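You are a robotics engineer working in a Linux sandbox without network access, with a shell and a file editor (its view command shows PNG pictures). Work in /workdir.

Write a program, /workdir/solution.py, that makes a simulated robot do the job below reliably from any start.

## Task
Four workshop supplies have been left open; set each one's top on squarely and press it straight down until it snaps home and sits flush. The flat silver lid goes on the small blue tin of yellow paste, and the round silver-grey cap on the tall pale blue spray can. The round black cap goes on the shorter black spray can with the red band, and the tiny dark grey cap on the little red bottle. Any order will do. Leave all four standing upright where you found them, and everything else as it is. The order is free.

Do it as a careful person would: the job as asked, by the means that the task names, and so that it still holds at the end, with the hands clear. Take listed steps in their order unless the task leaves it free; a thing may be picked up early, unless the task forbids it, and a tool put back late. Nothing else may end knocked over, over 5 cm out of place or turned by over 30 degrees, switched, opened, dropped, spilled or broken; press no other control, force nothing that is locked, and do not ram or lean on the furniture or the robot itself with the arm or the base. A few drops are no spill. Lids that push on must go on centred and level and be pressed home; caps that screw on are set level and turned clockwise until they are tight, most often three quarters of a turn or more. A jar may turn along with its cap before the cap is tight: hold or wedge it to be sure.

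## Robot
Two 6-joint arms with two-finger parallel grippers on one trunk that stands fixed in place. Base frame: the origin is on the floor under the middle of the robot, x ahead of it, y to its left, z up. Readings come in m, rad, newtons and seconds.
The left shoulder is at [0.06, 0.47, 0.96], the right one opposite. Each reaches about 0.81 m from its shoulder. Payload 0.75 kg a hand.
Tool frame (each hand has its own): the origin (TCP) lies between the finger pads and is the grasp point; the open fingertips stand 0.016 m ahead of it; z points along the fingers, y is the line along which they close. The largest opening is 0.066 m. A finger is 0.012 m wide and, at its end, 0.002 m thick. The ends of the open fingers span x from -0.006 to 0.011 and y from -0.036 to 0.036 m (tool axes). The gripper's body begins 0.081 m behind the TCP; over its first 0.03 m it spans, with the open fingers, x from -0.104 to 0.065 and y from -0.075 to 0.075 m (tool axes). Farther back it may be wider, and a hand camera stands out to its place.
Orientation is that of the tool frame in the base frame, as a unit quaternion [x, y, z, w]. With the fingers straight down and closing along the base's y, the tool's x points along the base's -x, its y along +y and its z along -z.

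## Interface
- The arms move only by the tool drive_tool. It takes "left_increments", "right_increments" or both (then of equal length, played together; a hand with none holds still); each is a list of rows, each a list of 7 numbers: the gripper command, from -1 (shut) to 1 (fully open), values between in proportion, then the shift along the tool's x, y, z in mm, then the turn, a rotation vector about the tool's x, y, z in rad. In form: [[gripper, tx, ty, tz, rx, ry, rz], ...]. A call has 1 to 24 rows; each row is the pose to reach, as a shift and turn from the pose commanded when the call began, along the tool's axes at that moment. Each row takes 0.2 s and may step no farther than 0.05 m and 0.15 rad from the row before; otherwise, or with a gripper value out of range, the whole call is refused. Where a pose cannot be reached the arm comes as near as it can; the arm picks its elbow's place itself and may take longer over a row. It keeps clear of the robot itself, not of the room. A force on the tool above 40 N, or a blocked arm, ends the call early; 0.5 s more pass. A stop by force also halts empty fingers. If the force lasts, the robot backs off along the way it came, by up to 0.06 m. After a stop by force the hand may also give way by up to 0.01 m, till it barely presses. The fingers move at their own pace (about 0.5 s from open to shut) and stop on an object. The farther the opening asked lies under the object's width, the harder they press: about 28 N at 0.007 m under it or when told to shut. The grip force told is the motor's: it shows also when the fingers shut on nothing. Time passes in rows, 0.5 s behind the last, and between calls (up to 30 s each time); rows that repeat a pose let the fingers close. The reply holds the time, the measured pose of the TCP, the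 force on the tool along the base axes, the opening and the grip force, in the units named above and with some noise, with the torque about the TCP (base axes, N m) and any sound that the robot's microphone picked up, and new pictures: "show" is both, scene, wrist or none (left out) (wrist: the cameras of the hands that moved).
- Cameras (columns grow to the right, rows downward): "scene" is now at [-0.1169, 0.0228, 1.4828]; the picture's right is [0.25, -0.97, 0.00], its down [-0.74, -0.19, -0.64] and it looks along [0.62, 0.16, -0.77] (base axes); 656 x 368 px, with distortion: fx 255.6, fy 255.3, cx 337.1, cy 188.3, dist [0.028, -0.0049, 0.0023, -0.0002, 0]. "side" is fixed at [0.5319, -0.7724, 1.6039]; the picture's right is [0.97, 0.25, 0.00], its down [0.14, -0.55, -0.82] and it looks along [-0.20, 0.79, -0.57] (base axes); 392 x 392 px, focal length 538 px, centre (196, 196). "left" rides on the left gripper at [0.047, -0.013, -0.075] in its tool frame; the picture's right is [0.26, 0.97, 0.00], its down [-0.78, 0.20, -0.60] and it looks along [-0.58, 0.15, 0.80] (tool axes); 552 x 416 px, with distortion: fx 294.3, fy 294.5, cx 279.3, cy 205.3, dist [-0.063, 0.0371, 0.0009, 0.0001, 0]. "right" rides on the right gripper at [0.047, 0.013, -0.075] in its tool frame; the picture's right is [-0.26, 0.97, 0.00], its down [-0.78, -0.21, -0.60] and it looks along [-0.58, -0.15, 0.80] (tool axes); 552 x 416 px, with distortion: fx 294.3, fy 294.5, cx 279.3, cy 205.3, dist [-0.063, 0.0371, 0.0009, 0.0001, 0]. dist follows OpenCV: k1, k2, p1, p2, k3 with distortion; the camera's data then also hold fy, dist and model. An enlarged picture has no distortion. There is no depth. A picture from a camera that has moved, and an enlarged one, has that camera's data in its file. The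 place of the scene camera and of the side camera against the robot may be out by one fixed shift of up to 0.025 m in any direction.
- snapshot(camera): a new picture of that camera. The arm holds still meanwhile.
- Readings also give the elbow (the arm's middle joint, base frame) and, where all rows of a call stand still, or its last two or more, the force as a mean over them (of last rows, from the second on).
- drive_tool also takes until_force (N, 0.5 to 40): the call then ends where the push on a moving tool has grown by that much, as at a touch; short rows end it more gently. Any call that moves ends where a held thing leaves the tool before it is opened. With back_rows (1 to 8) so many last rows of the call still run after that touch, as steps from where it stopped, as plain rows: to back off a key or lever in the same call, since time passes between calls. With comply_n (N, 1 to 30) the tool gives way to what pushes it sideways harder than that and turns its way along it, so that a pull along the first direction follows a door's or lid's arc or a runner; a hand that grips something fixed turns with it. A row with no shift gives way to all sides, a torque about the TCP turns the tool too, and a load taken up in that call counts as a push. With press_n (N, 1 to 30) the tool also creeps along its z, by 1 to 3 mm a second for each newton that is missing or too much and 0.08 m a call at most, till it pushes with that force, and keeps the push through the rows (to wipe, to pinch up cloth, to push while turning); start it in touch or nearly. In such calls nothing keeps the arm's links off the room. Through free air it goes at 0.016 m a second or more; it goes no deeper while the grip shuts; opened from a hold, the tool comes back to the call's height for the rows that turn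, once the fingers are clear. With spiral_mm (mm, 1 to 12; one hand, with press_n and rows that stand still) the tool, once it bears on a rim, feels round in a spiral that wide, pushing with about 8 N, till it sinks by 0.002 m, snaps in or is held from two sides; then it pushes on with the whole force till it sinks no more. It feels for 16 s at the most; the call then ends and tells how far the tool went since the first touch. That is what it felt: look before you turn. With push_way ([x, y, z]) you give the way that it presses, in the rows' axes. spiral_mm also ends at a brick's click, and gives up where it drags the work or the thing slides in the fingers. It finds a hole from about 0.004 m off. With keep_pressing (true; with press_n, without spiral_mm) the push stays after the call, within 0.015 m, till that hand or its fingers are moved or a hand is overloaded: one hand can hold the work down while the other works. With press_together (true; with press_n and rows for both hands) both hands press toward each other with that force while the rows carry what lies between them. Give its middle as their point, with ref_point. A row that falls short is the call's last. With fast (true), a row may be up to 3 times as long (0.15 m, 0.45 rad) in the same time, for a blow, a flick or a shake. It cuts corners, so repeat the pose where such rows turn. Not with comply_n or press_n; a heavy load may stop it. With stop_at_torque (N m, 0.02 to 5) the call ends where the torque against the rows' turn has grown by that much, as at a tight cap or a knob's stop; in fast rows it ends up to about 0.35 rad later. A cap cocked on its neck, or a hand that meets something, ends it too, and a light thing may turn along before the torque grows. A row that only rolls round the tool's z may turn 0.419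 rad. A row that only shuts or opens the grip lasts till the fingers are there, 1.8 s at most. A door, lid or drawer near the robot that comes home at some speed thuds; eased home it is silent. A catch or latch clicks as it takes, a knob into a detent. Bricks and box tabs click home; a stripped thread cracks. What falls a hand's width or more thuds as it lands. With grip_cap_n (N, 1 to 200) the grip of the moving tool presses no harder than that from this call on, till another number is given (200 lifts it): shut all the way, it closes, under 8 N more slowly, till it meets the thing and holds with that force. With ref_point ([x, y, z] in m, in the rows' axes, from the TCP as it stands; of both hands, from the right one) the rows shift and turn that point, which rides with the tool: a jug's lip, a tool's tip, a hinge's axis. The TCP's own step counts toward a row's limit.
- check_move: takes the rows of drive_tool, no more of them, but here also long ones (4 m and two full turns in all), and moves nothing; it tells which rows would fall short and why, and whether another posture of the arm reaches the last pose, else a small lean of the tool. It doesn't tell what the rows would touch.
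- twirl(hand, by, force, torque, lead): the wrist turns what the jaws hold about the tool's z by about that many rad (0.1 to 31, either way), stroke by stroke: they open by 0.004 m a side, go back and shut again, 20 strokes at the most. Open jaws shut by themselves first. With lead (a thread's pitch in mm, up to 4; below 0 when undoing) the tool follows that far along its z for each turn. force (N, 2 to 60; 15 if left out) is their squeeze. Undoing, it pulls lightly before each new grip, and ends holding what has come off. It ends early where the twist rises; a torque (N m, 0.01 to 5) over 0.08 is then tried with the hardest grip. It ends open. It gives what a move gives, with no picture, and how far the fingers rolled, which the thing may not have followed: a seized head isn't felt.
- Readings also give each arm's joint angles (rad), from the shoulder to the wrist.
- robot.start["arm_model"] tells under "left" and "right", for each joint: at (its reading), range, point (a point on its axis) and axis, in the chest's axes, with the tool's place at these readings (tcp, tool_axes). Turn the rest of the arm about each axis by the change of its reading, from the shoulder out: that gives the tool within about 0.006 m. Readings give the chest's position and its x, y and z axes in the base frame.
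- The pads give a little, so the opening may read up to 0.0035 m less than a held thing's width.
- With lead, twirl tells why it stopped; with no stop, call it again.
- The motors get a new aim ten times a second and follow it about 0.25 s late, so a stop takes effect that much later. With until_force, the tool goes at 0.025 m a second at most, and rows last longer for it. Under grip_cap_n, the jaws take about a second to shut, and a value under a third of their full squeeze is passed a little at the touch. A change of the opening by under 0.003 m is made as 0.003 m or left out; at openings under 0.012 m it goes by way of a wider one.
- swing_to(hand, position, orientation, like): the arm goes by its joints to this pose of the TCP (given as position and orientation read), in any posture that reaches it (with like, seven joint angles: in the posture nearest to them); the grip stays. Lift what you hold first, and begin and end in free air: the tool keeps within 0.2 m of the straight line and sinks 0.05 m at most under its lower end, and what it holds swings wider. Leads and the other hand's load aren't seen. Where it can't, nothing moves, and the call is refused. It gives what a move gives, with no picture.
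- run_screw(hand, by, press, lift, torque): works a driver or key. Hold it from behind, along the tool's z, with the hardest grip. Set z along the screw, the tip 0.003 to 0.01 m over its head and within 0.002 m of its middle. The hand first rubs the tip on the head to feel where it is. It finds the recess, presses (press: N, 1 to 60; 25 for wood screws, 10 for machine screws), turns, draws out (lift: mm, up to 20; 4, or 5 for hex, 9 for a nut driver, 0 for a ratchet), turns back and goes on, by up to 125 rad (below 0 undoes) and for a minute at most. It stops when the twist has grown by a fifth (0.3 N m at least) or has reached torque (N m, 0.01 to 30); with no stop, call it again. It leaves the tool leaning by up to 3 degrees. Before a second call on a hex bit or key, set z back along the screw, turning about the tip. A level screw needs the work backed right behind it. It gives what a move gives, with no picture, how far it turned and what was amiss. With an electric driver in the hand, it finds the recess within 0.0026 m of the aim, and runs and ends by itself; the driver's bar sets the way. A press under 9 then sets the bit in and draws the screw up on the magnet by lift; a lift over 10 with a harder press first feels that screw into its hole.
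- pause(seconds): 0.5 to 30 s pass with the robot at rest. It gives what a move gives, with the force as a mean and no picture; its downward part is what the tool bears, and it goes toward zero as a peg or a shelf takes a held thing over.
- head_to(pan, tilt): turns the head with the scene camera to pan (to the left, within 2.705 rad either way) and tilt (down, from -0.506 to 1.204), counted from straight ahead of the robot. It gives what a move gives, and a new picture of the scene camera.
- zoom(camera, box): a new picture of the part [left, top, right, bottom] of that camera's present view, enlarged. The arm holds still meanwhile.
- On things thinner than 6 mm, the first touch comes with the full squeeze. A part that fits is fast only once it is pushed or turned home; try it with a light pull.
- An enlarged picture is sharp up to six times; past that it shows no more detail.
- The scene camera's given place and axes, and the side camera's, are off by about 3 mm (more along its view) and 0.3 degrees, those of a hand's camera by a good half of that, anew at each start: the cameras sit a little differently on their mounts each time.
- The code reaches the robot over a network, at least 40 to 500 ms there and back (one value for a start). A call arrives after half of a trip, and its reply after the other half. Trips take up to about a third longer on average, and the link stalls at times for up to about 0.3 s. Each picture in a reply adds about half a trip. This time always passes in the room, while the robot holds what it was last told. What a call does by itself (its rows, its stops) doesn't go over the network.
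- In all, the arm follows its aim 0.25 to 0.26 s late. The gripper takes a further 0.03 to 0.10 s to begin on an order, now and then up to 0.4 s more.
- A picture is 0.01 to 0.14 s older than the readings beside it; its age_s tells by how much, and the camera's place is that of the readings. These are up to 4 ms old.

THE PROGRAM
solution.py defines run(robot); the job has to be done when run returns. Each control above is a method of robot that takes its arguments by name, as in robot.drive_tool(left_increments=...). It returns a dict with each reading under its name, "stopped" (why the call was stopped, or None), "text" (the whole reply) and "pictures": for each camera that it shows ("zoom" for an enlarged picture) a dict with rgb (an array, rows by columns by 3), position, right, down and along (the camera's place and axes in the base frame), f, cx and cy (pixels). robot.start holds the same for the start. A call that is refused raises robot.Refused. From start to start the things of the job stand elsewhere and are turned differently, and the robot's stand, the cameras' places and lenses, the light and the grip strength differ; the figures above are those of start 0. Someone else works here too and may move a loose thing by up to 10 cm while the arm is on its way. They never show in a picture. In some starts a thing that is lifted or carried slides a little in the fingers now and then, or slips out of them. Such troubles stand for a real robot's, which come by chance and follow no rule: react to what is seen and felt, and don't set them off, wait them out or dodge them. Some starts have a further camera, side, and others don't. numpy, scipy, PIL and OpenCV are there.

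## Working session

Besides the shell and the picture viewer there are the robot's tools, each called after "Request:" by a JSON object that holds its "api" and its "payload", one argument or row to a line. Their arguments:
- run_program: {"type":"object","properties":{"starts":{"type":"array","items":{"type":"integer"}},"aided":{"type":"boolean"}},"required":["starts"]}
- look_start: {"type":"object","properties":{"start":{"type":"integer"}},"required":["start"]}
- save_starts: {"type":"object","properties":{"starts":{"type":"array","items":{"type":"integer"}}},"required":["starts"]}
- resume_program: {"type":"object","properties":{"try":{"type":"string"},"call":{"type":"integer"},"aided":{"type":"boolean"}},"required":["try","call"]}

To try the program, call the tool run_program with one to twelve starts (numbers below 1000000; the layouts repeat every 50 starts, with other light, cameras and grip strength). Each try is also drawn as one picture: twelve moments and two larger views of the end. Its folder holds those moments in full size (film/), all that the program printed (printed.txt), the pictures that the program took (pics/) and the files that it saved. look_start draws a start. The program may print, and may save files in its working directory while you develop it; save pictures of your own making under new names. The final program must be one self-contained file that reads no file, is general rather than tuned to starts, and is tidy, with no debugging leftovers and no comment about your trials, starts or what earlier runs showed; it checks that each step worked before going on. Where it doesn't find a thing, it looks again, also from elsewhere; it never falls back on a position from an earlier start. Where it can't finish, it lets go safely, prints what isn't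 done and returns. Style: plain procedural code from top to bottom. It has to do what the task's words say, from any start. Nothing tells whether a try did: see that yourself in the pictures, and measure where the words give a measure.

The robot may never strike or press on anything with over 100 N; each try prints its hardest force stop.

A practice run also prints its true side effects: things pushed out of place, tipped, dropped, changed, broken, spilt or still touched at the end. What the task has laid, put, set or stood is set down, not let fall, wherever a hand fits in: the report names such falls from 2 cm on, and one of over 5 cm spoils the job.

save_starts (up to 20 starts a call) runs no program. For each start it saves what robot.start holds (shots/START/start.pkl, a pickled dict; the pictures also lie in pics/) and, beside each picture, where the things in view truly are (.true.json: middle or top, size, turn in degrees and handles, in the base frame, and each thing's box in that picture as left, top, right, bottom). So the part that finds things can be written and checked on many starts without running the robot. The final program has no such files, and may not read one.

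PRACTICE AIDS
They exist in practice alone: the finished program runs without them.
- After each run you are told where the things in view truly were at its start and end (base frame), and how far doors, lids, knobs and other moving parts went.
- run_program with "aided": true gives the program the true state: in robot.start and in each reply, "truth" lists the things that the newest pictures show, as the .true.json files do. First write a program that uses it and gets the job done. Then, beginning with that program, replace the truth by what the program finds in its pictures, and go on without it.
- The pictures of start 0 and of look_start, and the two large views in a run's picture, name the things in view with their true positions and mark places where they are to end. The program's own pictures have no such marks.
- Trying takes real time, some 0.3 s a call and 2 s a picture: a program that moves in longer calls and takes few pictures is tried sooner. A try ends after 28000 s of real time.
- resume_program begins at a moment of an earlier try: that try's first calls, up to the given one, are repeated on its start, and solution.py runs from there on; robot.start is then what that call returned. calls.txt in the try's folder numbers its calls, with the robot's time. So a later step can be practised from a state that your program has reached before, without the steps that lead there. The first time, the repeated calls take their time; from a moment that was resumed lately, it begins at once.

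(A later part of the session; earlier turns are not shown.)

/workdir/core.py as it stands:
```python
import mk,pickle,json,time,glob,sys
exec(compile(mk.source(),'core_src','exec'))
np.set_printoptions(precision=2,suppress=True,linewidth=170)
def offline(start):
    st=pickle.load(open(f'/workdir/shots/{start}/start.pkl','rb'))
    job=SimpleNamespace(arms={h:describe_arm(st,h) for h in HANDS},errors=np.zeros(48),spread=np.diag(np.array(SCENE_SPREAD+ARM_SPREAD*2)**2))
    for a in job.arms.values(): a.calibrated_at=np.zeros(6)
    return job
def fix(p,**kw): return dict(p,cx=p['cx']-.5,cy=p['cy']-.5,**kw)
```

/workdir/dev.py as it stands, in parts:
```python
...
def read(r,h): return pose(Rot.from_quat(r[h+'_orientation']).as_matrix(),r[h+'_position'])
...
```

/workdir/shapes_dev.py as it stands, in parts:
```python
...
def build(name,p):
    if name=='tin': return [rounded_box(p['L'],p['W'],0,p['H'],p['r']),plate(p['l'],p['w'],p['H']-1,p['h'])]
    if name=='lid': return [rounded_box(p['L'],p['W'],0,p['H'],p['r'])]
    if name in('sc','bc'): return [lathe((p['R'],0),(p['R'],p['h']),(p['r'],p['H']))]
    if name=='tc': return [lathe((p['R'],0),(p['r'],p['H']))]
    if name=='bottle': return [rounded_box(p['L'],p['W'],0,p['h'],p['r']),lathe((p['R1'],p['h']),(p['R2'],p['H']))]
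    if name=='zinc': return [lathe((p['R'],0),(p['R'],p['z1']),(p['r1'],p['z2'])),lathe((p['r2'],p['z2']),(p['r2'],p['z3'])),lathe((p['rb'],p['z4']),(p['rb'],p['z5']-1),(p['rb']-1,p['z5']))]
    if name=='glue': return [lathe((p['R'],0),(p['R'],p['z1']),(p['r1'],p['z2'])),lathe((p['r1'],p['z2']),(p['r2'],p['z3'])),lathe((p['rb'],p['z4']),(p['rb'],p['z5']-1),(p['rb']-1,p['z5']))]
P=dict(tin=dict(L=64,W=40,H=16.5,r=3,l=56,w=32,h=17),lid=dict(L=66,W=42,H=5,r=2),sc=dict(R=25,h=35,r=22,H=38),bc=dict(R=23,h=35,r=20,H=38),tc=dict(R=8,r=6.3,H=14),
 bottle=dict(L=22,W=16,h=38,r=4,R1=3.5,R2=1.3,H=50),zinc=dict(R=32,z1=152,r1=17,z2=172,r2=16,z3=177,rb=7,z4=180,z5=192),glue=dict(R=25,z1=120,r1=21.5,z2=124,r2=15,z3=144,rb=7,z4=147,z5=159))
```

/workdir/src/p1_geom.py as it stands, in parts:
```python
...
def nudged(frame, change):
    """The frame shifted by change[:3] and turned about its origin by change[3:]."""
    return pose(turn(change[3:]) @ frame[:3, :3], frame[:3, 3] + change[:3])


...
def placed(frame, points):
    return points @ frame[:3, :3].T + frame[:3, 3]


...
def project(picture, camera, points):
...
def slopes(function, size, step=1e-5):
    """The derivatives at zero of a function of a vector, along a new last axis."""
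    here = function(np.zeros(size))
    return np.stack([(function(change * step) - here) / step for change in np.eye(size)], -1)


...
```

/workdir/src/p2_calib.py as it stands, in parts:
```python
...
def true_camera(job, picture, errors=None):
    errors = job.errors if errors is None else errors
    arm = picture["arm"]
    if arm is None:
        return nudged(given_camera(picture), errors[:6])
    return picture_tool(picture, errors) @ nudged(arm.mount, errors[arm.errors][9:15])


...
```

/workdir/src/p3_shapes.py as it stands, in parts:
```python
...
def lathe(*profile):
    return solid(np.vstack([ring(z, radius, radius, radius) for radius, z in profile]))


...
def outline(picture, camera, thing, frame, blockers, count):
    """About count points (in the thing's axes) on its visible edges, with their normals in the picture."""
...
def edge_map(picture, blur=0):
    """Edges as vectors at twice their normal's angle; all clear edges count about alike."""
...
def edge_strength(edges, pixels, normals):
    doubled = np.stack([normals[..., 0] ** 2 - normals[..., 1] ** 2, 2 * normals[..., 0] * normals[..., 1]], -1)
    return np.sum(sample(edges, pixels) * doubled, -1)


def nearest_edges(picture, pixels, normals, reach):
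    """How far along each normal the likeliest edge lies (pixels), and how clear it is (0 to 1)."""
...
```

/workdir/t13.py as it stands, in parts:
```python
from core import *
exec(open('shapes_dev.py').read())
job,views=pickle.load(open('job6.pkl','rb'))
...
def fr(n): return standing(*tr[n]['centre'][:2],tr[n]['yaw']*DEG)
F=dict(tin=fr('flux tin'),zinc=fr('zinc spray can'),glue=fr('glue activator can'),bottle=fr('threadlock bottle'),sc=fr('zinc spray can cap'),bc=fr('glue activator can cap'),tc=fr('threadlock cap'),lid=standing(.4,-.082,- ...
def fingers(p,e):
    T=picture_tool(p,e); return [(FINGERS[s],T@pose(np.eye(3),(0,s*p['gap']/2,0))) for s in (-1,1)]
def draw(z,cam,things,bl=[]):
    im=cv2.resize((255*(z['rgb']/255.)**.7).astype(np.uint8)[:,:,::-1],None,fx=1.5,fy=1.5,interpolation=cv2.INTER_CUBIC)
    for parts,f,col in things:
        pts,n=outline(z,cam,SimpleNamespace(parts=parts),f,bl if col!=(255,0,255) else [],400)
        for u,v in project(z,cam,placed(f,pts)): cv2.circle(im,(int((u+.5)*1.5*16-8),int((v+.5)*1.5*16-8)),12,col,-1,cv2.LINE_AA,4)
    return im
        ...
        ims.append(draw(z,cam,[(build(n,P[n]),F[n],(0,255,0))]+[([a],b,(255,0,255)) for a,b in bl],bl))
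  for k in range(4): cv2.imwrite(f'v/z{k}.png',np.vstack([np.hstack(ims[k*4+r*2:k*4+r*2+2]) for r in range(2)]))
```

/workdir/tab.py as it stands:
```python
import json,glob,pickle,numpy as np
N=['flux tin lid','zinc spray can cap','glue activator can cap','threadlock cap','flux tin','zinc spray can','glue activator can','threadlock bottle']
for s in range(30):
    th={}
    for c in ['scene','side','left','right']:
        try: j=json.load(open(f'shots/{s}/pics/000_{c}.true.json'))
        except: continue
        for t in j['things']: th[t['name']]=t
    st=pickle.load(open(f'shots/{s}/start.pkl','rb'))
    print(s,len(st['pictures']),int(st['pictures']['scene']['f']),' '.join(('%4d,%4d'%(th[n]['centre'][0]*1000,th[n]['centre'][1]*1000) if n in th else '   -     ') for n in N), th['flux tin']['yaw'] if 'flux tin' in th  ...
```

View /workdir/v/z0.png

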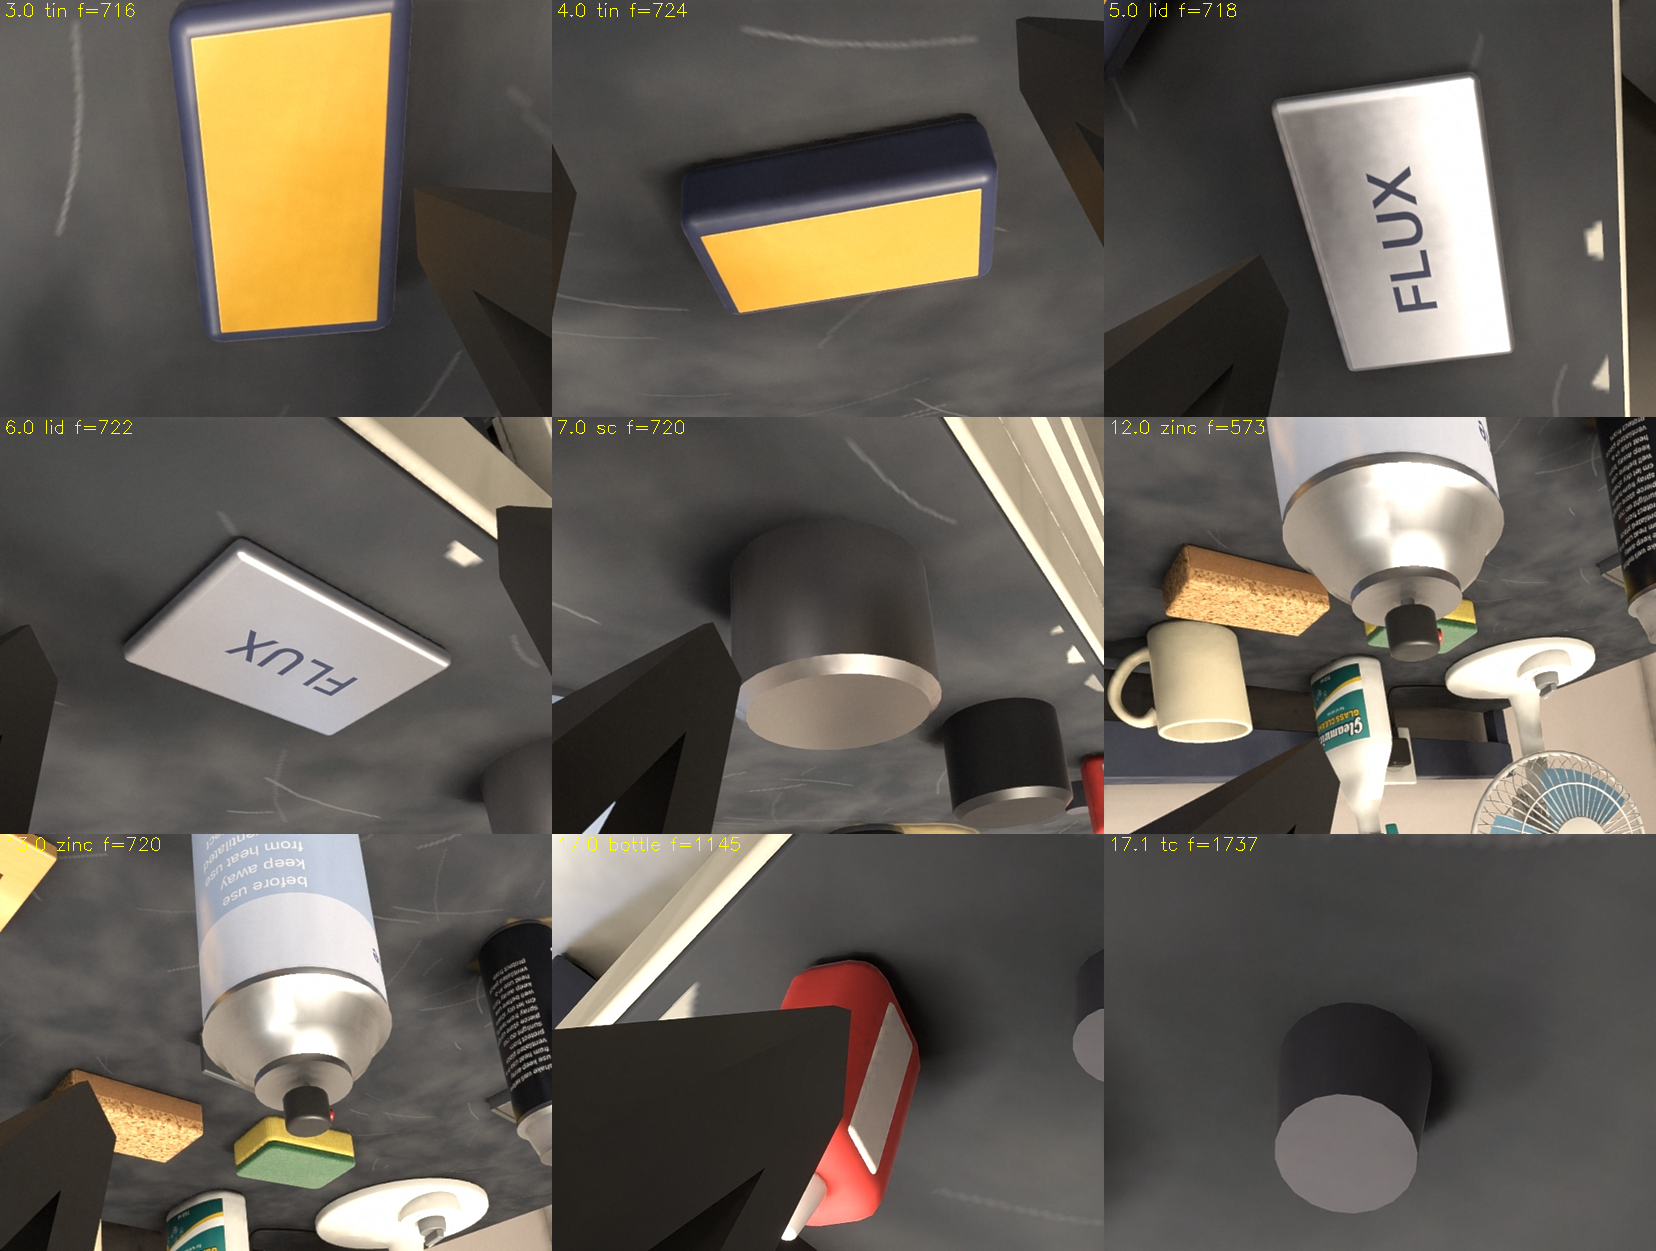

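View /workdir/v/z1.png

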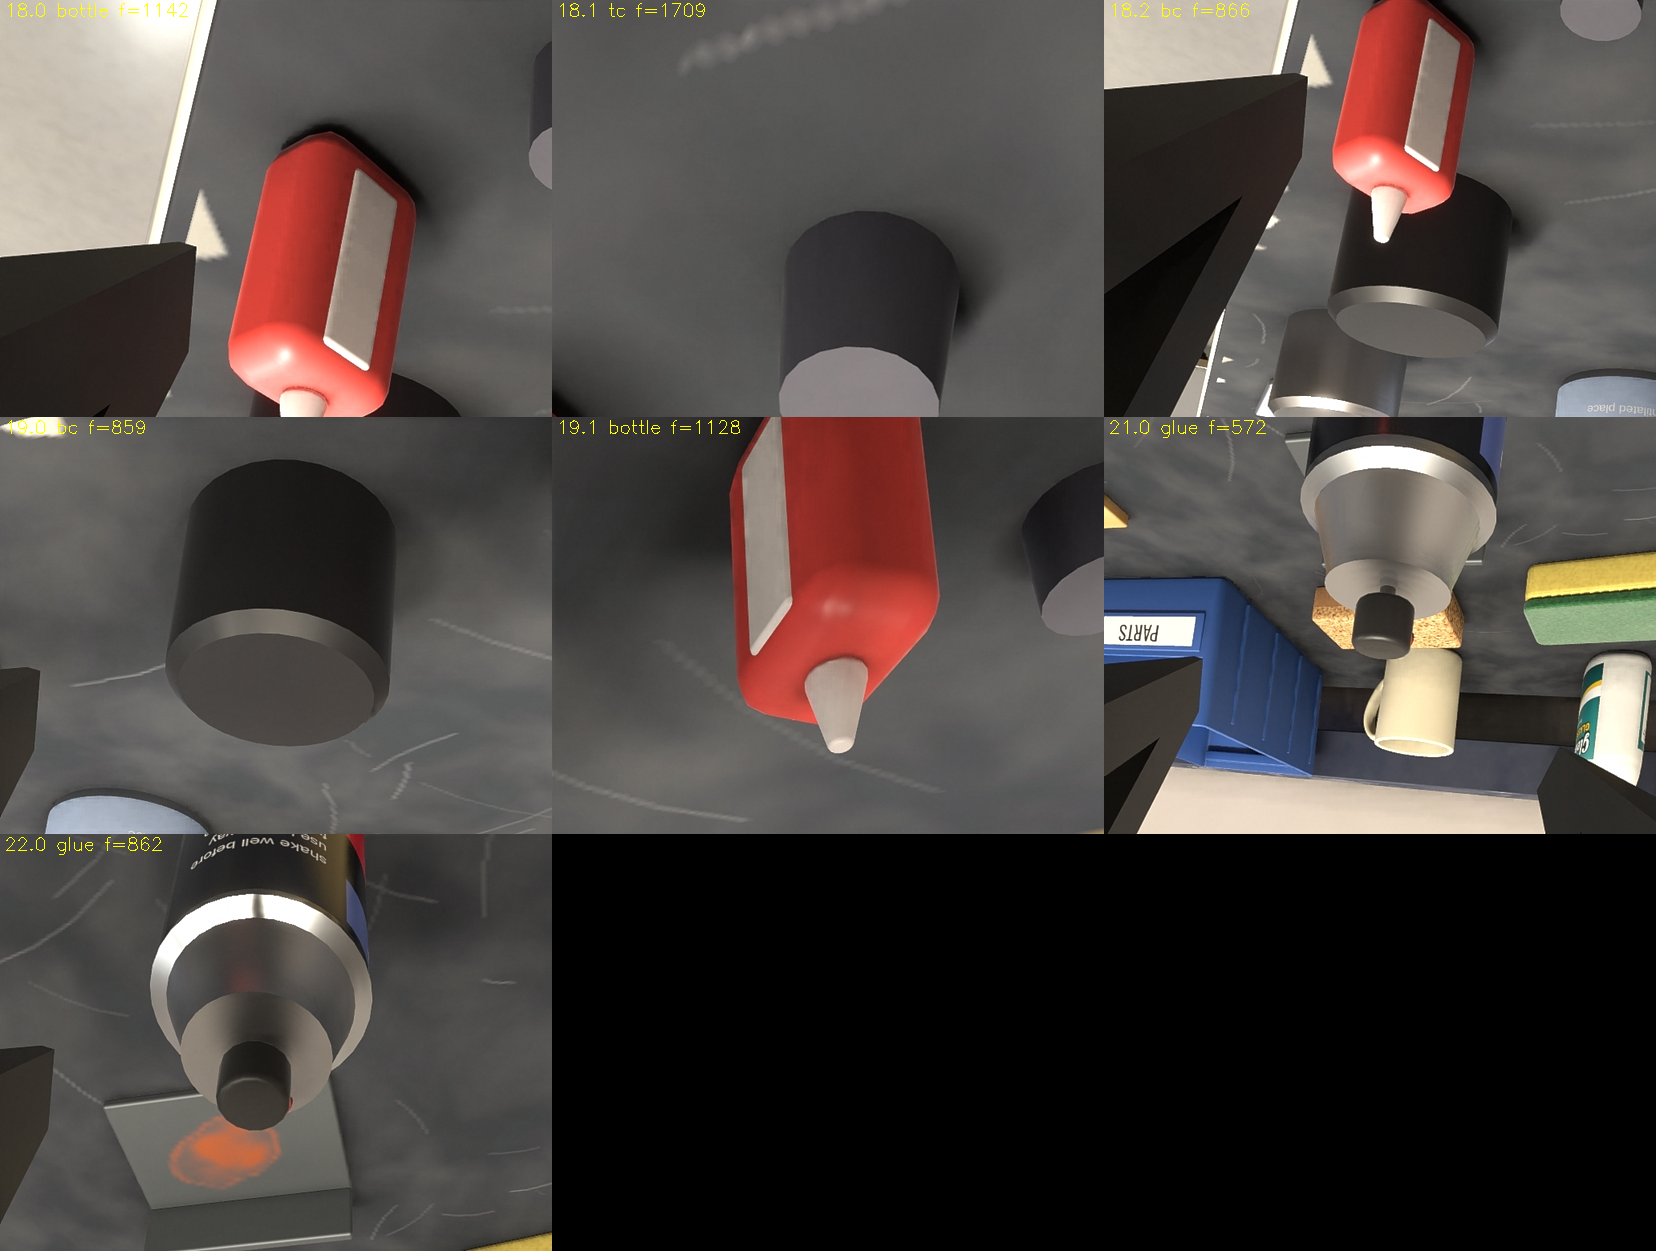

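```bash
cd /workdir; sed -i "s/sc=fr('zinc spray can cap'),bc=fr('glue activator can cap'),tc=fr('threadlock cap')/sc=standing(.4,.038),bc=standing(.4,.158),tc=standing(.4,.268)/" t13.py
cat > t14.py <<'EOF'
from t13 import *
from scipy.spatial import cKDTree
FIX=dict(tin='LW',lid='',sc='RH',bc='RH',tc='H',bottle='LWH',zinc=['R','z3','z5'],glue=['R','z3','z5'])
ims=[]
for n in P:
    V=[(z,true_camera(job,z,e),fingers(z,e)) for tag,p,e,zs in views for m,z in zs if m==n]
    keys=[k for k in P[n] if k not in list(FIX[n])]; par=dict(P[n]); off=np.zeros((len(V),4))
    def frame(o): return nudged(F[n],np.r_[o[:3]*MM,0,0,o[3]*DEG])
    th=SimpleNamespace(parts=build(n,par))
    for i,(z,cam,bl) in enumerate(V):   # coarse scan
        pts,nr=outline(z,cam,th,F[n],bl,200); g=np.stack(np.meshgrid(*[np.arange(-8,8,.4)]*2,[0]),-1).reshape(-1,3)
        s=edge_strength(edge_map(z,3),project(z,cam,placed(F[n],pts)+g[:,None]*MM),nr).mean(1); off[i,:3]=g[s.argmax()]
    for reach in (8,6,5,4,3,2,2,1.5,1.5):
        th=SimpleNamespace(parts=build(n,par)); A=[];b=[];W=[]
        alt=[SimpleNamespace(parts=build(n,{**par,k:par[k]+.1})) for k in keys]
        for i,(z,cam,bl) in enumerate(V):
            f=frame(off[i]); pts,nr=outline(z,cam,th,f,bl,500); px=project(z,cam,placed(f,pts)); d,c=nearest_edges(z,px,nr,reach)
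            J=np.zeros((len(px),len(keys)+off.size))
            for j,t in enumerate(alt):
                q=project(z,cam,placed(f,outline(z,cam,t,f,[],6000)[0])); dd,k=cKDTree(q).query(px); J[:,j]=((q[k]-px)*nr).sum(1)/.1*(dd<4)
            J[:,len(keys)+4*i:len(keys)+4*i+4]=slopes(lambda c:(project(z,cam,placed(frame(off[i]+c),pts))*nr).sum(1),4,1e-3)
            A.append(J);b.append(d);W.append(c)
        A=np.vstack(A);b=np.hstack(b);W=np.hstack(W); x=np.zeros(A.shape[1])
        pr=np.r_[np.ones(len(keys))/1.**2,np.tile([1/9,1/9,1/.3**2,1/9],len(V))]; cur=np.r_[np.zeros(len(keys)),off.ravel()]
        for it in range(6):
            w=W/(1+((b-A@x)/(reach*.6))**2)**2/4; x=np.linalg.solve((A.T*w)@A+np.diag(pr),(A.T*w)@b-pr*cur)
        for j,k in enumerate(keys): par[k]+=x[j]
        off+=x[len(keys):].reshape(-1,4)
    print(n,{k:round(float(v),2) for k,v in par.items()},'inl %.2f'%np.mean(W*(abs(b)<1.5))); print(off)
    for i,(z,cam,bl) in enumerate(V): ims.append(draw(z,cam,[(build(n,par),frame(off[i]),(0,255,0))]+[([a],b,(255,0,255)) for a,b in bl],bl))
pickle.dump(ims,open('/tmp/ims.pkl','wb'))
for k in range(4): cv2.imwrite(f'v/z{k}.png',np.vstack([np.hstack(ims[k*4+r*2:k*4+r*2+2]) for r in range(2)]))
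EOF
time python3 t14.py
```

```text
tin {'L': 64.0, 'W': 40.0, 'H': 14.49, 'r': -0.09, 'l': 56.77, 'w': 32.45, 'h': 16.79} inl 0.82
[[-2.19 -2.75  0.09  0.12]
 [-2.69 -2.18 -0.01  0.18]]
lid {'L': 64.58, 'W': 40.83, 'H': 5.76, 'r': 1.82} inl 0.91
[[-2.66 -1.62 -0.25  0.05]
 [-4.19 -3.11  0.29 -0.02]]
sc {'R': 25.0, 'h': 34.91, 'r': 21.94, 'H': 38.0} inl 0.87
[[-3.27 -1.11  0.02 -0.04]]
bc {'R': 23.0, 'h': 34.86, 'r': 20.15, 'H': 38.0} inl 0.88
[[-2.7   2.32  0.48  0.22]
 [-3.14  1.31  0.67  1.16]]
tc {'R': 8.08, 'r': 7.03, 'H': 14.0} inl 0.89
[[-2.67  1.96  0.09 -0.65]
 [-2.46  1.83  0.01  0.23]]
bottle {'L': 22.0, 'W': 16.0, 'h': 40.26, 'r': 5.02, 'R1': 3.55, 'R2': 1.31, 'H': 50.0} inl 0.92
[[-2.91  2.01  0.11  0.41]
 [-2.74  1.75 -0.01  0.71]
 [-2.44  1.17 -0.12 -0.3 ]]
zinc {'R': 32.0, 'z1': 153.65, 'r1': 16.49, 'z2': 173.97, 'r2': 16.32, 'z3': 177.0, 'rb': 7.38, 'z4': 180.54, 'z5': 192.0} inl 0.80
[[-0.5  -1.84 -0.08 -1.43]
 [-0.89 -1.11 -0.4  -0.46]]
glue {'R': 25.0, 'z1': 121.25, 'r1': 21.1, 'z2': 125.88, 'r2': 16.13, 'z3': 144.0, 'rb': 7.41, 'z4': 147.76, 'z5': 159.0} inl 0.68
[[-1.18  0.9  -0.04  0.84]
 [-1.4   1.06 -0.11  2.22]]
real	0m8.509s
user	0m15.356s
sys	0m1.001s
```

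```bash
cd /workdir; python3 - <<'EOF'
import pickle,cv2,numpy as np
ims=pickle.load(open('/tmp/ims.pkl','rb'))
sel=[ims[k] for k in (1,3,9,11,13,15)]
cv2.imwrite('v/a.png',np.vstack([np.hstack(sel[r*2:r*2+2]) for r in range(3)]))
EOF
```

```text
(no output)
```

View /workdir/v/a.png

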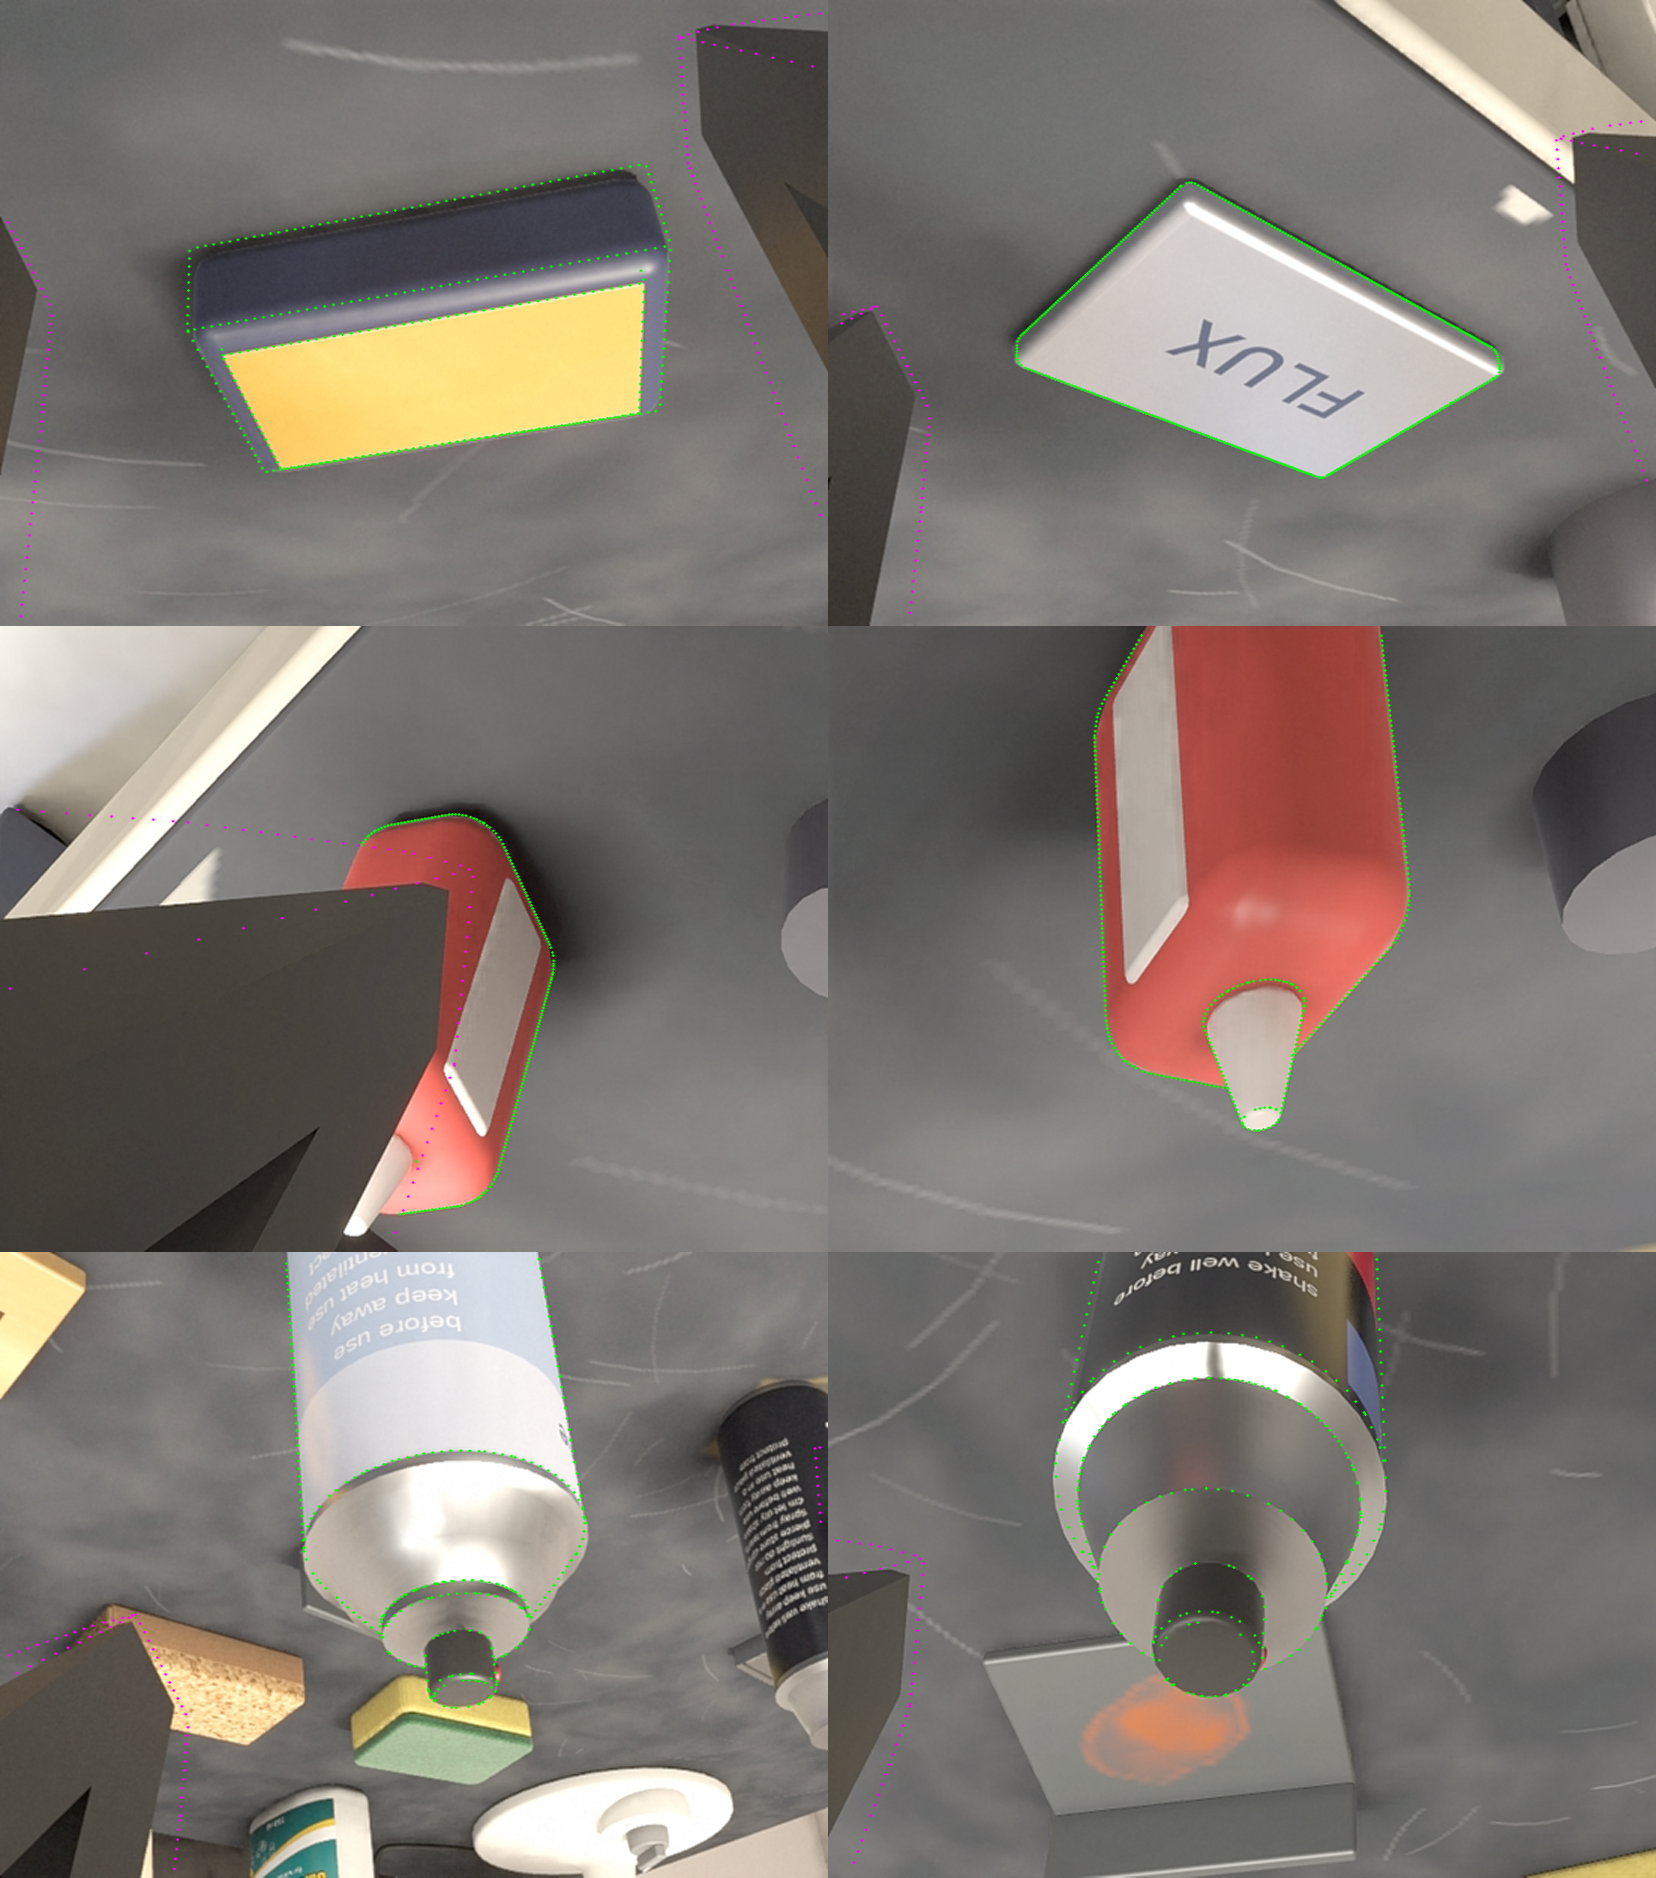

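```bash
cd /workdir; python3 - <<'EOF'
s=open('shapes_dev.py').read()
s=s.replace("[lathe((p['R'],0),(p['R'],p['z1']),(p['r1'],p['z2'])),lathe((p['r2'],p['z2']),(p['r2'],p['z3']))","[lathe((p['R'],0),(p['R'],p['z0'])),lathe((p['R'],p['z0']),(p['R'],p['z1']),(p['rm'],p['zm']),(p['r2'],p['z2'])),lathe((p['r2'],p['z2']),(p['r2'],p['z3']))")
s=s.replace("zinc=dict(R=32,z1=152,r1=17,z2=172,r2=16,z3=177,rb=7,z4=180,z5=192)","zinc=dict(R=32,z0=153.5,z1=155.5,rm=25.5,zm=166,z2=174,r2=16.2,z3=177,rb=7.4,z4=180.5,z5=192)")
s=s.replace("z1=120,r1=21.5,z2=124,r2=15,z3=144,rb=7,z4=147","z1=123,r1=21.1,z2=126,r2=16.1,z3=144,rb=7.4,z4=147.6").replace("h=38,r=4,R1=3.5","h=40,r=5,R1=3.5").replace("H=16.5,r=3,","H=16,r=3.5,")
open('shapes_dev.py','w').write(s)
s=open('t14.py').read()
s=s.replace("tin='LW',lid=''","tin='LWlwh',lid='LWH'").replace("'z3','z5'],glue","'z3','z5','zm'],glue").replace("(8,6,5,4,3,2,2,1.5,1.5)","(3,3,2,2,1.5,1.5,1.5)").replace("1/.3**2","1/1**2")
open('t14.py','w').write(s)
EOF
python3 t14.py;  python3 - <<'EOF'
import pickle,cv2,numpy as np
ims=pickle.load(open('/tmp/ims.pkl','rb'))
sel=[ims[0][:500,150:750],ims[1][60:560,130:730],ims[2][80:580,130:730],ims[12][:500,150:750],ims[14][:500,150:750],ims[4][70:570,130:730]]
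cv2.imwrite('/workdir/v/a.png',np.vstack([np.hstack(sel[r*3:r*3+3]) for r in range(2)]))
EOF
```

```text
tin {'L': 64.0, 'W': 40.0, 'H': 15.12, 'r': 1.1, 'l': 56.0, 'w': 32.0, 'h': 17.0} inl 0.90
[[-2.67 -2.32  1.56  0.14]
 [-4.1  -3.22  0.92  0.19]]
lid {'L': 66.0, 'W': 42.0, 'H': 5.0, 'r': 2.21} inl 0.97
[[-2.01 -0.39 -2.9   0.06]
 [-4.02 -2.84  0.6  -0.02]]
sc {'R': 25.0, 'h': 34.91, 'r': 21.94, 'H': 38.0} inl 0.87
[[-3.28 -1.12  0.02  0.11]]
bc {'R': 23.0, 'h': 34.85, 'r': 20.13, 'H': 38.0} inl 0.88
[[-2.77  2.68  0.64 -0.13]
 [-3.31  1.39  0.82  1.1 ]]
tc {'R': 8.05, 'r': 7.02, 'H': 14.0} inl 0.89
[[-2.82  2.12  0.39 -0.63]
 [-2.53  2.    0.17  0.26]]
bottle {'L': 22.0, 'W': 16.0, 'h': 40.24, 'r': 5.04, 'R1': 3.56, 'R2': 1.32, 'H': 50.0} inl 0.91
[[-2.99  2.18  0.33  0.41]
 [-2.76  1.86  0.08  0.74]
 [-2.24  1.19 -0.28 -0.89]]
zinc {'R': 32.0, 'z0': 153.43, 'z1': 156.01, 'rm': 25.8, 'zm': 166.0, 'z2': 173.96, 'r2': 16.39, 'z3': 177.0, 'rb': 7.39, 'z4': 180.52, 'z5': 192.0} inl 0.86
[[-0.1  -1.43 -0.32 -0.16]
 [-0.18 -0.29 -1.07  1.23]]
glue {'R': 25.0, 'z1': 123.82, 'r1': 21.12, 'z2': 125.89, 'r2': 16.14, 'z3': 144.0, 'rb': 7.42, 'z4': 147.93, 'z5': 159.0} inl 0.80
[[-1.17  0.9  -0.03  0.62]
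 [-1.28  1.02 -0.33  1.7 ]]
```

View /workdir/v/a.png

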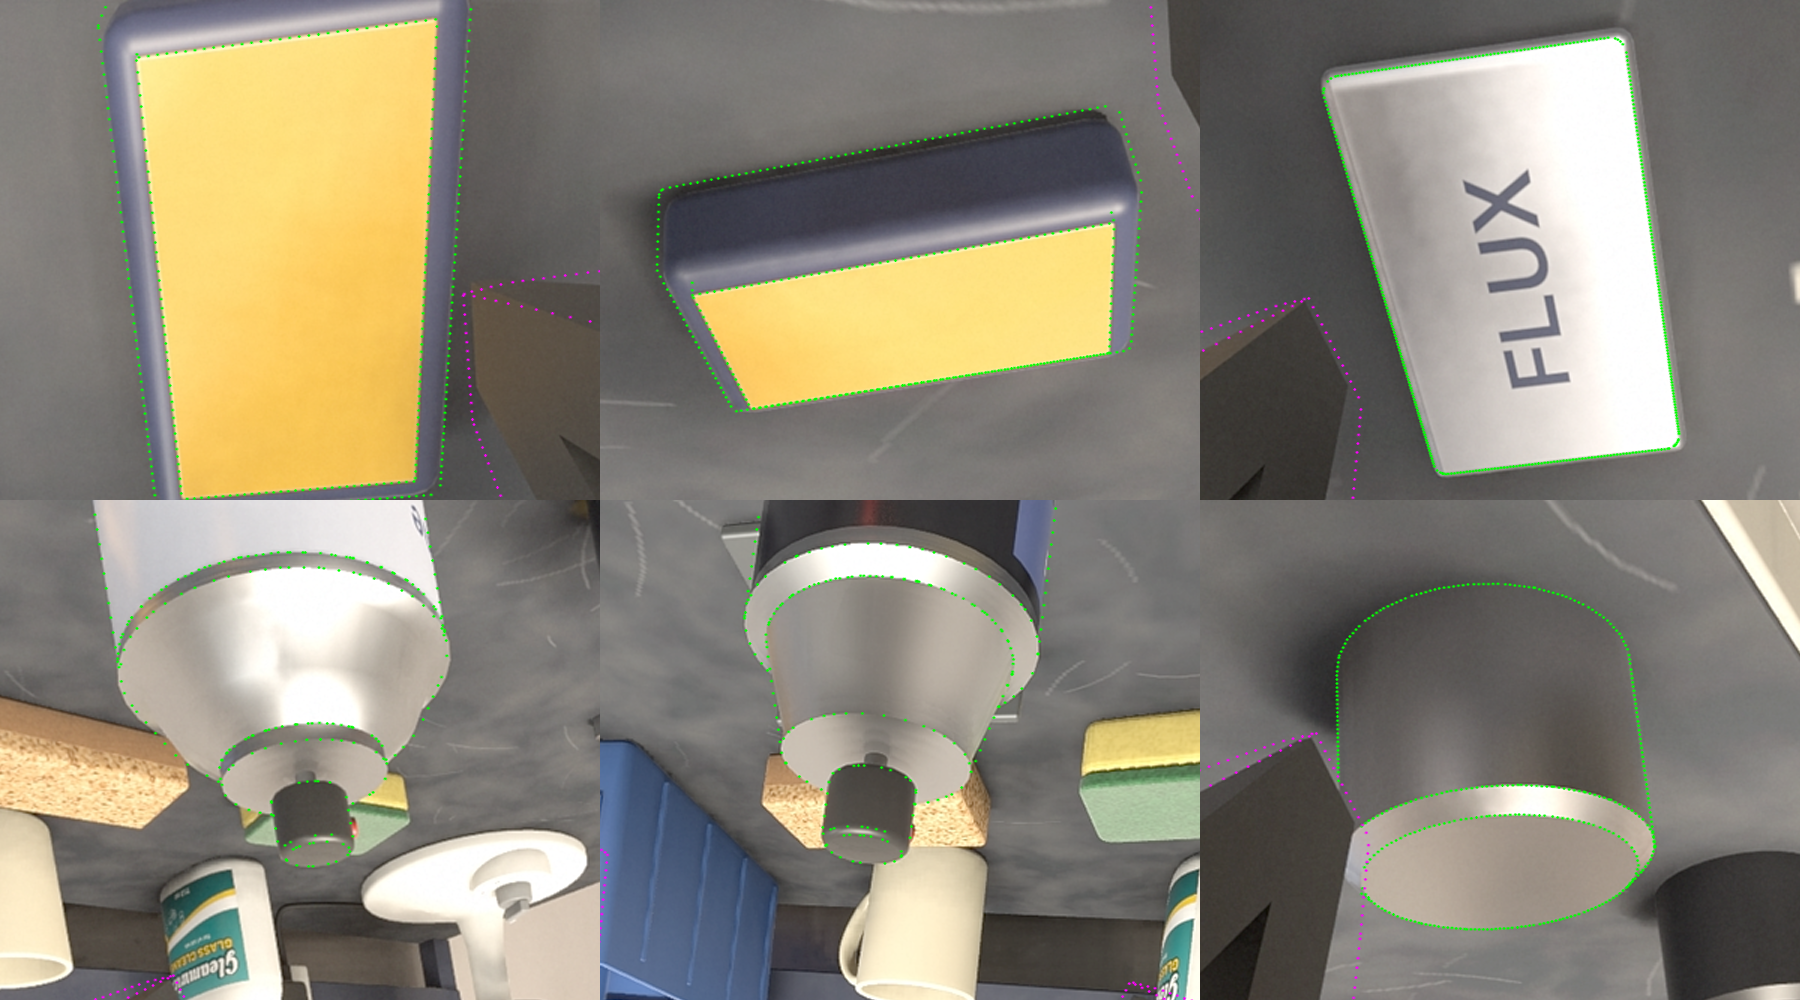

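```bash
cd /workdir; python3 - <<'EOF'
import pickle,numpy as np
st=pickle.load(open('shots/3/start.pkl','rb'))
for k,v in st.items():
    if k not in('pictures','arm_model','text'): print(k,repr(v)[:200])
print({k:(v if k!='rgb' else 0) for k,v in st['pictures']['left'].items()})
for h in ('left','right'): print(st['arm_model'][h]['range'],st['arm_model'][h]['axis'])
EOF
tail -30 runs/009_start3/printed.txt | cut -c1-220; tail -5 runs/009_start3/calls.txt | cut -c1-300; python3 tab.py
```

```text
stopped None
time_s 0.0
left_position [0.3004, 0.4702, 1.1586]
left_orientation [0.002, 1.0, 0.0, -0.003]
left_force [-0.2, 0.4, 0.1]
left_ft_torque [-0.03, 0.03, 0.02]
left_finger_gap 0.066
left_finger_force 0.0
left_joint angles [-0.002, -0.335, 0.0, 1.583, 0.0, 1.901, -0.005]
left_elbow [0.0172, 0.4702, 1.263]
right_position [0.2488, -0.6634, 1.1775]
right_orientation [0.0, 1.0, 0.01, -0.01]
right_force [0.5, -0.8, 0.3]
right_ft_torque [0.01, -0.01, 0.01]
right_finger_gap 0.066
right_finger_force 0.1
right_joint angles [-0.798, -0.204, 0.0, 1.395, 0.0, 1.981, -0.798]
right_elbow [0.058, -0.4681, 1.2661]
chest position [-0.0, -0.0, 0.9599]
chest axes [[1.0, 0.0, 0.0], [0.0, 1.0, 0.0], [0.0, 0.0, 1.0]]
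head pan, tilt [-0.122, 0.625]
{'position': array([0.2539, 0.4571, 1.2349]), 'right': array([-0.2527,  0.9676,  0.002 ]), 'down': array([0.7808, 0.2027, 0.591 ]), 'along': array([ 0.5714,  0.1509, -0.8066]), 'f': 294.3, 'cx': 279.3, 'cy': 205.3, 'fy': 294.5, 'dist': array([-0.063 ,  0.0371,  0.0009,  0.0001,  0.    ]), 'model': 'radial', 'age_s': 0.026, 'rgb': 0}
[[-3.05433, 3.05433], [-1.81514, 1.22173], [0.0, 0.0], [0.03491, 3.10669], [-3.05433, 3.05433], [-1.8326, 2.19911], [-3.05433, 3.05433]] [[0.0, 0.0, -1.0], [-0.0013, 1.0, 0.0], [0.0, 0.0, 0.0], [-0.0013, 1.0, 0.0], [-0.9481, -0.0012, -0.318], [-0.0011, 1.0, -0.0004], [0.0069, 0.0004, 1.0]]
[[-3.05433, 3.05433], [-1.81514, 1.22173], [0.0, 0.0], [0.03491, 3.10669], [-3.05433, 3.05433], [-1.8326, 2.19911], [-3.05433, 3.05433]] [[0.0, 0.0, 1.0], [0.7155, 0.6986, 0.0], [0.0, 0.0, 0.0], [0.7155, 0.6986, 0.0], [0.6489, -0.6645, 0.3706], [0.7156, 0.6985, -0.0003], [-0.0213, 0.0214, -0.9995]]
 36   7.3  -1.7  -5.7 |    4   53   12   -8    1   19 | [-18.   -2.5  29.4] [-0.1, 0.5, 0.02] |  -0.4 -13.9  -5.2   0.0   2.8   0.0
q [ 0.009   0.2823  1.9627  1.3389  0.5744 -1.8138]
  0   1.8  -0.7   1.9 |    1    0   10   19   -0   -6 | [1.9 0.  4.4] [0.12, 0.12, 0.36] |  -0.2  -2.2  -2.1   0.5  -0.1   0.0
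  6   1.3  -0.6  -2.8 |   -1    5    8   25    3  -15 | [ 0.7 -0.9  6.4] [0.11, 0.08, 0.33] |  -0.5  -3.2  -2.5   0.5   0.0   0.0
 12   2.2  -0.5  -2.9 |    0   16    8   18    0  -10 | [-1.4 -1.7 11.1] [0.13, 0.17, 0.35] |  -0.7  -5.4  -3.4   0.8   0.3   0.0
 18   2.6  -0.5  -3.0 |    2   27    8   15   -4   -9 | [-7.2 -3.2 15.8] [-0.01, 0.1, 0.11] |  -0.8  -7.5  -3.3   0.7   1.0  -0.0
 24   3.3  -0.3  -3.2 |    2   39    8   14   -4  -10 | [-11.3  -3.2  21.5] [-0.02, 0.13, 0.15] |  -0.3 -10.1  -4.0   0.9   1.7   0.0
 30   4.2  -0.2  -3.2 |    2   50    7    7   -6   -6 | [-16.1  -4.   26. ] [-0.03, 0.2, 0.06] |  -0.2 -12.2  -4.0   0.9   2.3  -0.0
 36   4.4  -0.2  -3.3 |    4   63    4    4  -10   -4 | [-18.4  -3.4  29.5] [-0.22, 0.19, -0.08] |   0.3 -13.8  -4.5   1.1   2.9   0.0
time_s: 51.3
left_position: [0.3001, 0.4705, 1.1586]
left_orientation: [0.001, 1.0, 0.0, -0.004]
left_force: [-0.2, 0.0, 0.3]
left_mean force: [-0.26, -0.12, -0.15]
left_ft_torque: [-0.02, -0.03, -0.03]
left_finger_gap: 0.066
left_finger_force: 0.0
left_joint angles: [-0.002, -0.335, 0.0, 1.583, 0.0, 1.904, -0.005]
left_elbow: [0.018, 0.47, 1.2629]
right_position: [0.5536, -0.3591, 0.9169]
right_orientation: [-0.334, 0.829, 0.154, 0.422]
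right_force: [-11.5, -3.4, 20.3]
right_mean force: [-7.75, -2.76, 17.29]
right_ft_torque: [-0.06, 0.18, 0.14]
right_finger_gap: 0.0
right_finger_force: 25.8
right_joint angles: [0.01, 0.298, 0.0, 1.972, 1.438, 0.564, -1.934]
right_elbow: [0.205, -0.4689, 1.2
[ 0.0036  0.0009 -0.0031] (array([-3.6, -0.9,  3.1]), array([-0.1095,  2.3457, -0.176 ]))
[-13.   -3.5  20.9] (array([-3.6, -0.9,  3.2]), array([-0.1182,  2.2331, -0.0983]))
28 43.7 s drive_tool
29 45.5 s drive_tool
30 47.7 s drive_tool
31 51.3 s drive_tool
32 52.9 s drive_tool
0 4 255    -       400,  48  400, 168  400, 278  570,-150  545,  50  497, 185  449, 407 -27.0
1 4 232  466, -60  466,  60  466, 180  466, 290  507,-168  537,  68  626, 180  541, 248 22.0
2 4 226  447,  40  447, 160  447, 280  447, 390  437, -40  573, 191  587, 371  588, 303 19.0
3 4 232    -         -         -         -       633,-241  575,-102  527,  53  421, 197 -175.0
4 4 249  450,-161  450, -41  450,  79  450, 189  571,-213  602, -80  538,  15  468, 269 13.0
5 4 277  400,  -5  400, 115  400, 235  400, 345  481,-118  468, -15  511, 131  500, 294 -48.0
6 4 310  400, -82  400,  38  400, 158  400, 268  456,-159  524,  47  527, 262  376, 233 -50.0
7 4 286  450,-267  450,-147  450, -27  450,  83  559,-260  596,-165  634, -63  517,  27 114.0
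8 4 293  400,   7  400, 127  400, 247  400, 357  475,-122  562,  38  546, 126  407, 431 118.0
9 4 295  400,-191  400, -71  400,  49  400, 159  578, -98  508,-218  478,  59  436, 134 58.0
10 4 313  400, -24  400,  96  400, 216  400, 326  477,  76  580, 147  500, 288  398, 272 172.0
11 4 268  400,-180  400, -60  400,  60  400, 170  547,-109  570,   8  561, 114  522, 316 161.0
12 4 230  400,-204  400, -84  400,  36  400, 146  420,-334  561,-120  558, 114  457, 201 -2.0
13 4 227  450,-157  450, -37  450,  83  450, 193  447,-274  560, -14  607, 143  538, 250 82.0
14 4 283  450,-141  450, -21  450,  99  450, 209  633,-246  587, -57  650, 162  466, 357 -1.0
15 4 241  400, -76  400,  44  400, 164  400, 274  372,-147  561,   5  472, 263  615, 319 82.0
16 4 230    -       400,  90  400, 210  400, 320  434,-131  587,  97  477, 266  407, 462 -26.0
17 4 302  465,-160  465, -40  465,  80  465, 190  641,-258  579,  -2  578, 105  579, 244 86.0
18 4 311  450, -41  450,  79  450, 199  450, 309  526, -94  576,  24  593, 170  627, 230 177.0
19 4 303  400,-175  400, -55  400,  65  400, 175  556,-207  529, -14  556,  77  487, 109 48.0
20 4 276    -       500,   9  500, 129  500, 239  694,-187  623, -16  664, 155  474, 306 -121.0
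21 4 261    -       400,  86  400, 206  400, 316  549,-122  493, 106  557, 240  397, 422 -110.0
22 4 257  450,-144  450, -24  450,  96  450, 206  593,-211  605, -29  576, 134  498, 346 -72.0
23 4 307  400,-281  400,-161  400, -41  400,  69  445,-371  512,-165  595,-108  363, 176 -2.0
24 4 307  509,-110  509,  10  509, 130  509, 240  511,-221  607,  -4  587,  88  710, 318 15.0
25 4 254    -       450,  13  450, 133  450, 243  555,-167  650,  67  610, 223  543, 404 1.0
26 4 303  400,-155  400, -35  400,  85  400, 195  578,-172  516, -34  555, 176  542, 276 46.0
27 4 297  460,-160  460, -40  460,  80  460, 190  603,-245  598,  68  600, 215  588, 303 -6.0
28 4 247  450,-221  450,-101  450,  19  450, 129  513,-260  668,-167  526,  95  446,  93 132.0
29 4 238  400,-280  400,-160  400, -40  400,  70  490,-259  531, -83  472,  37  453, 172 -115.0
```

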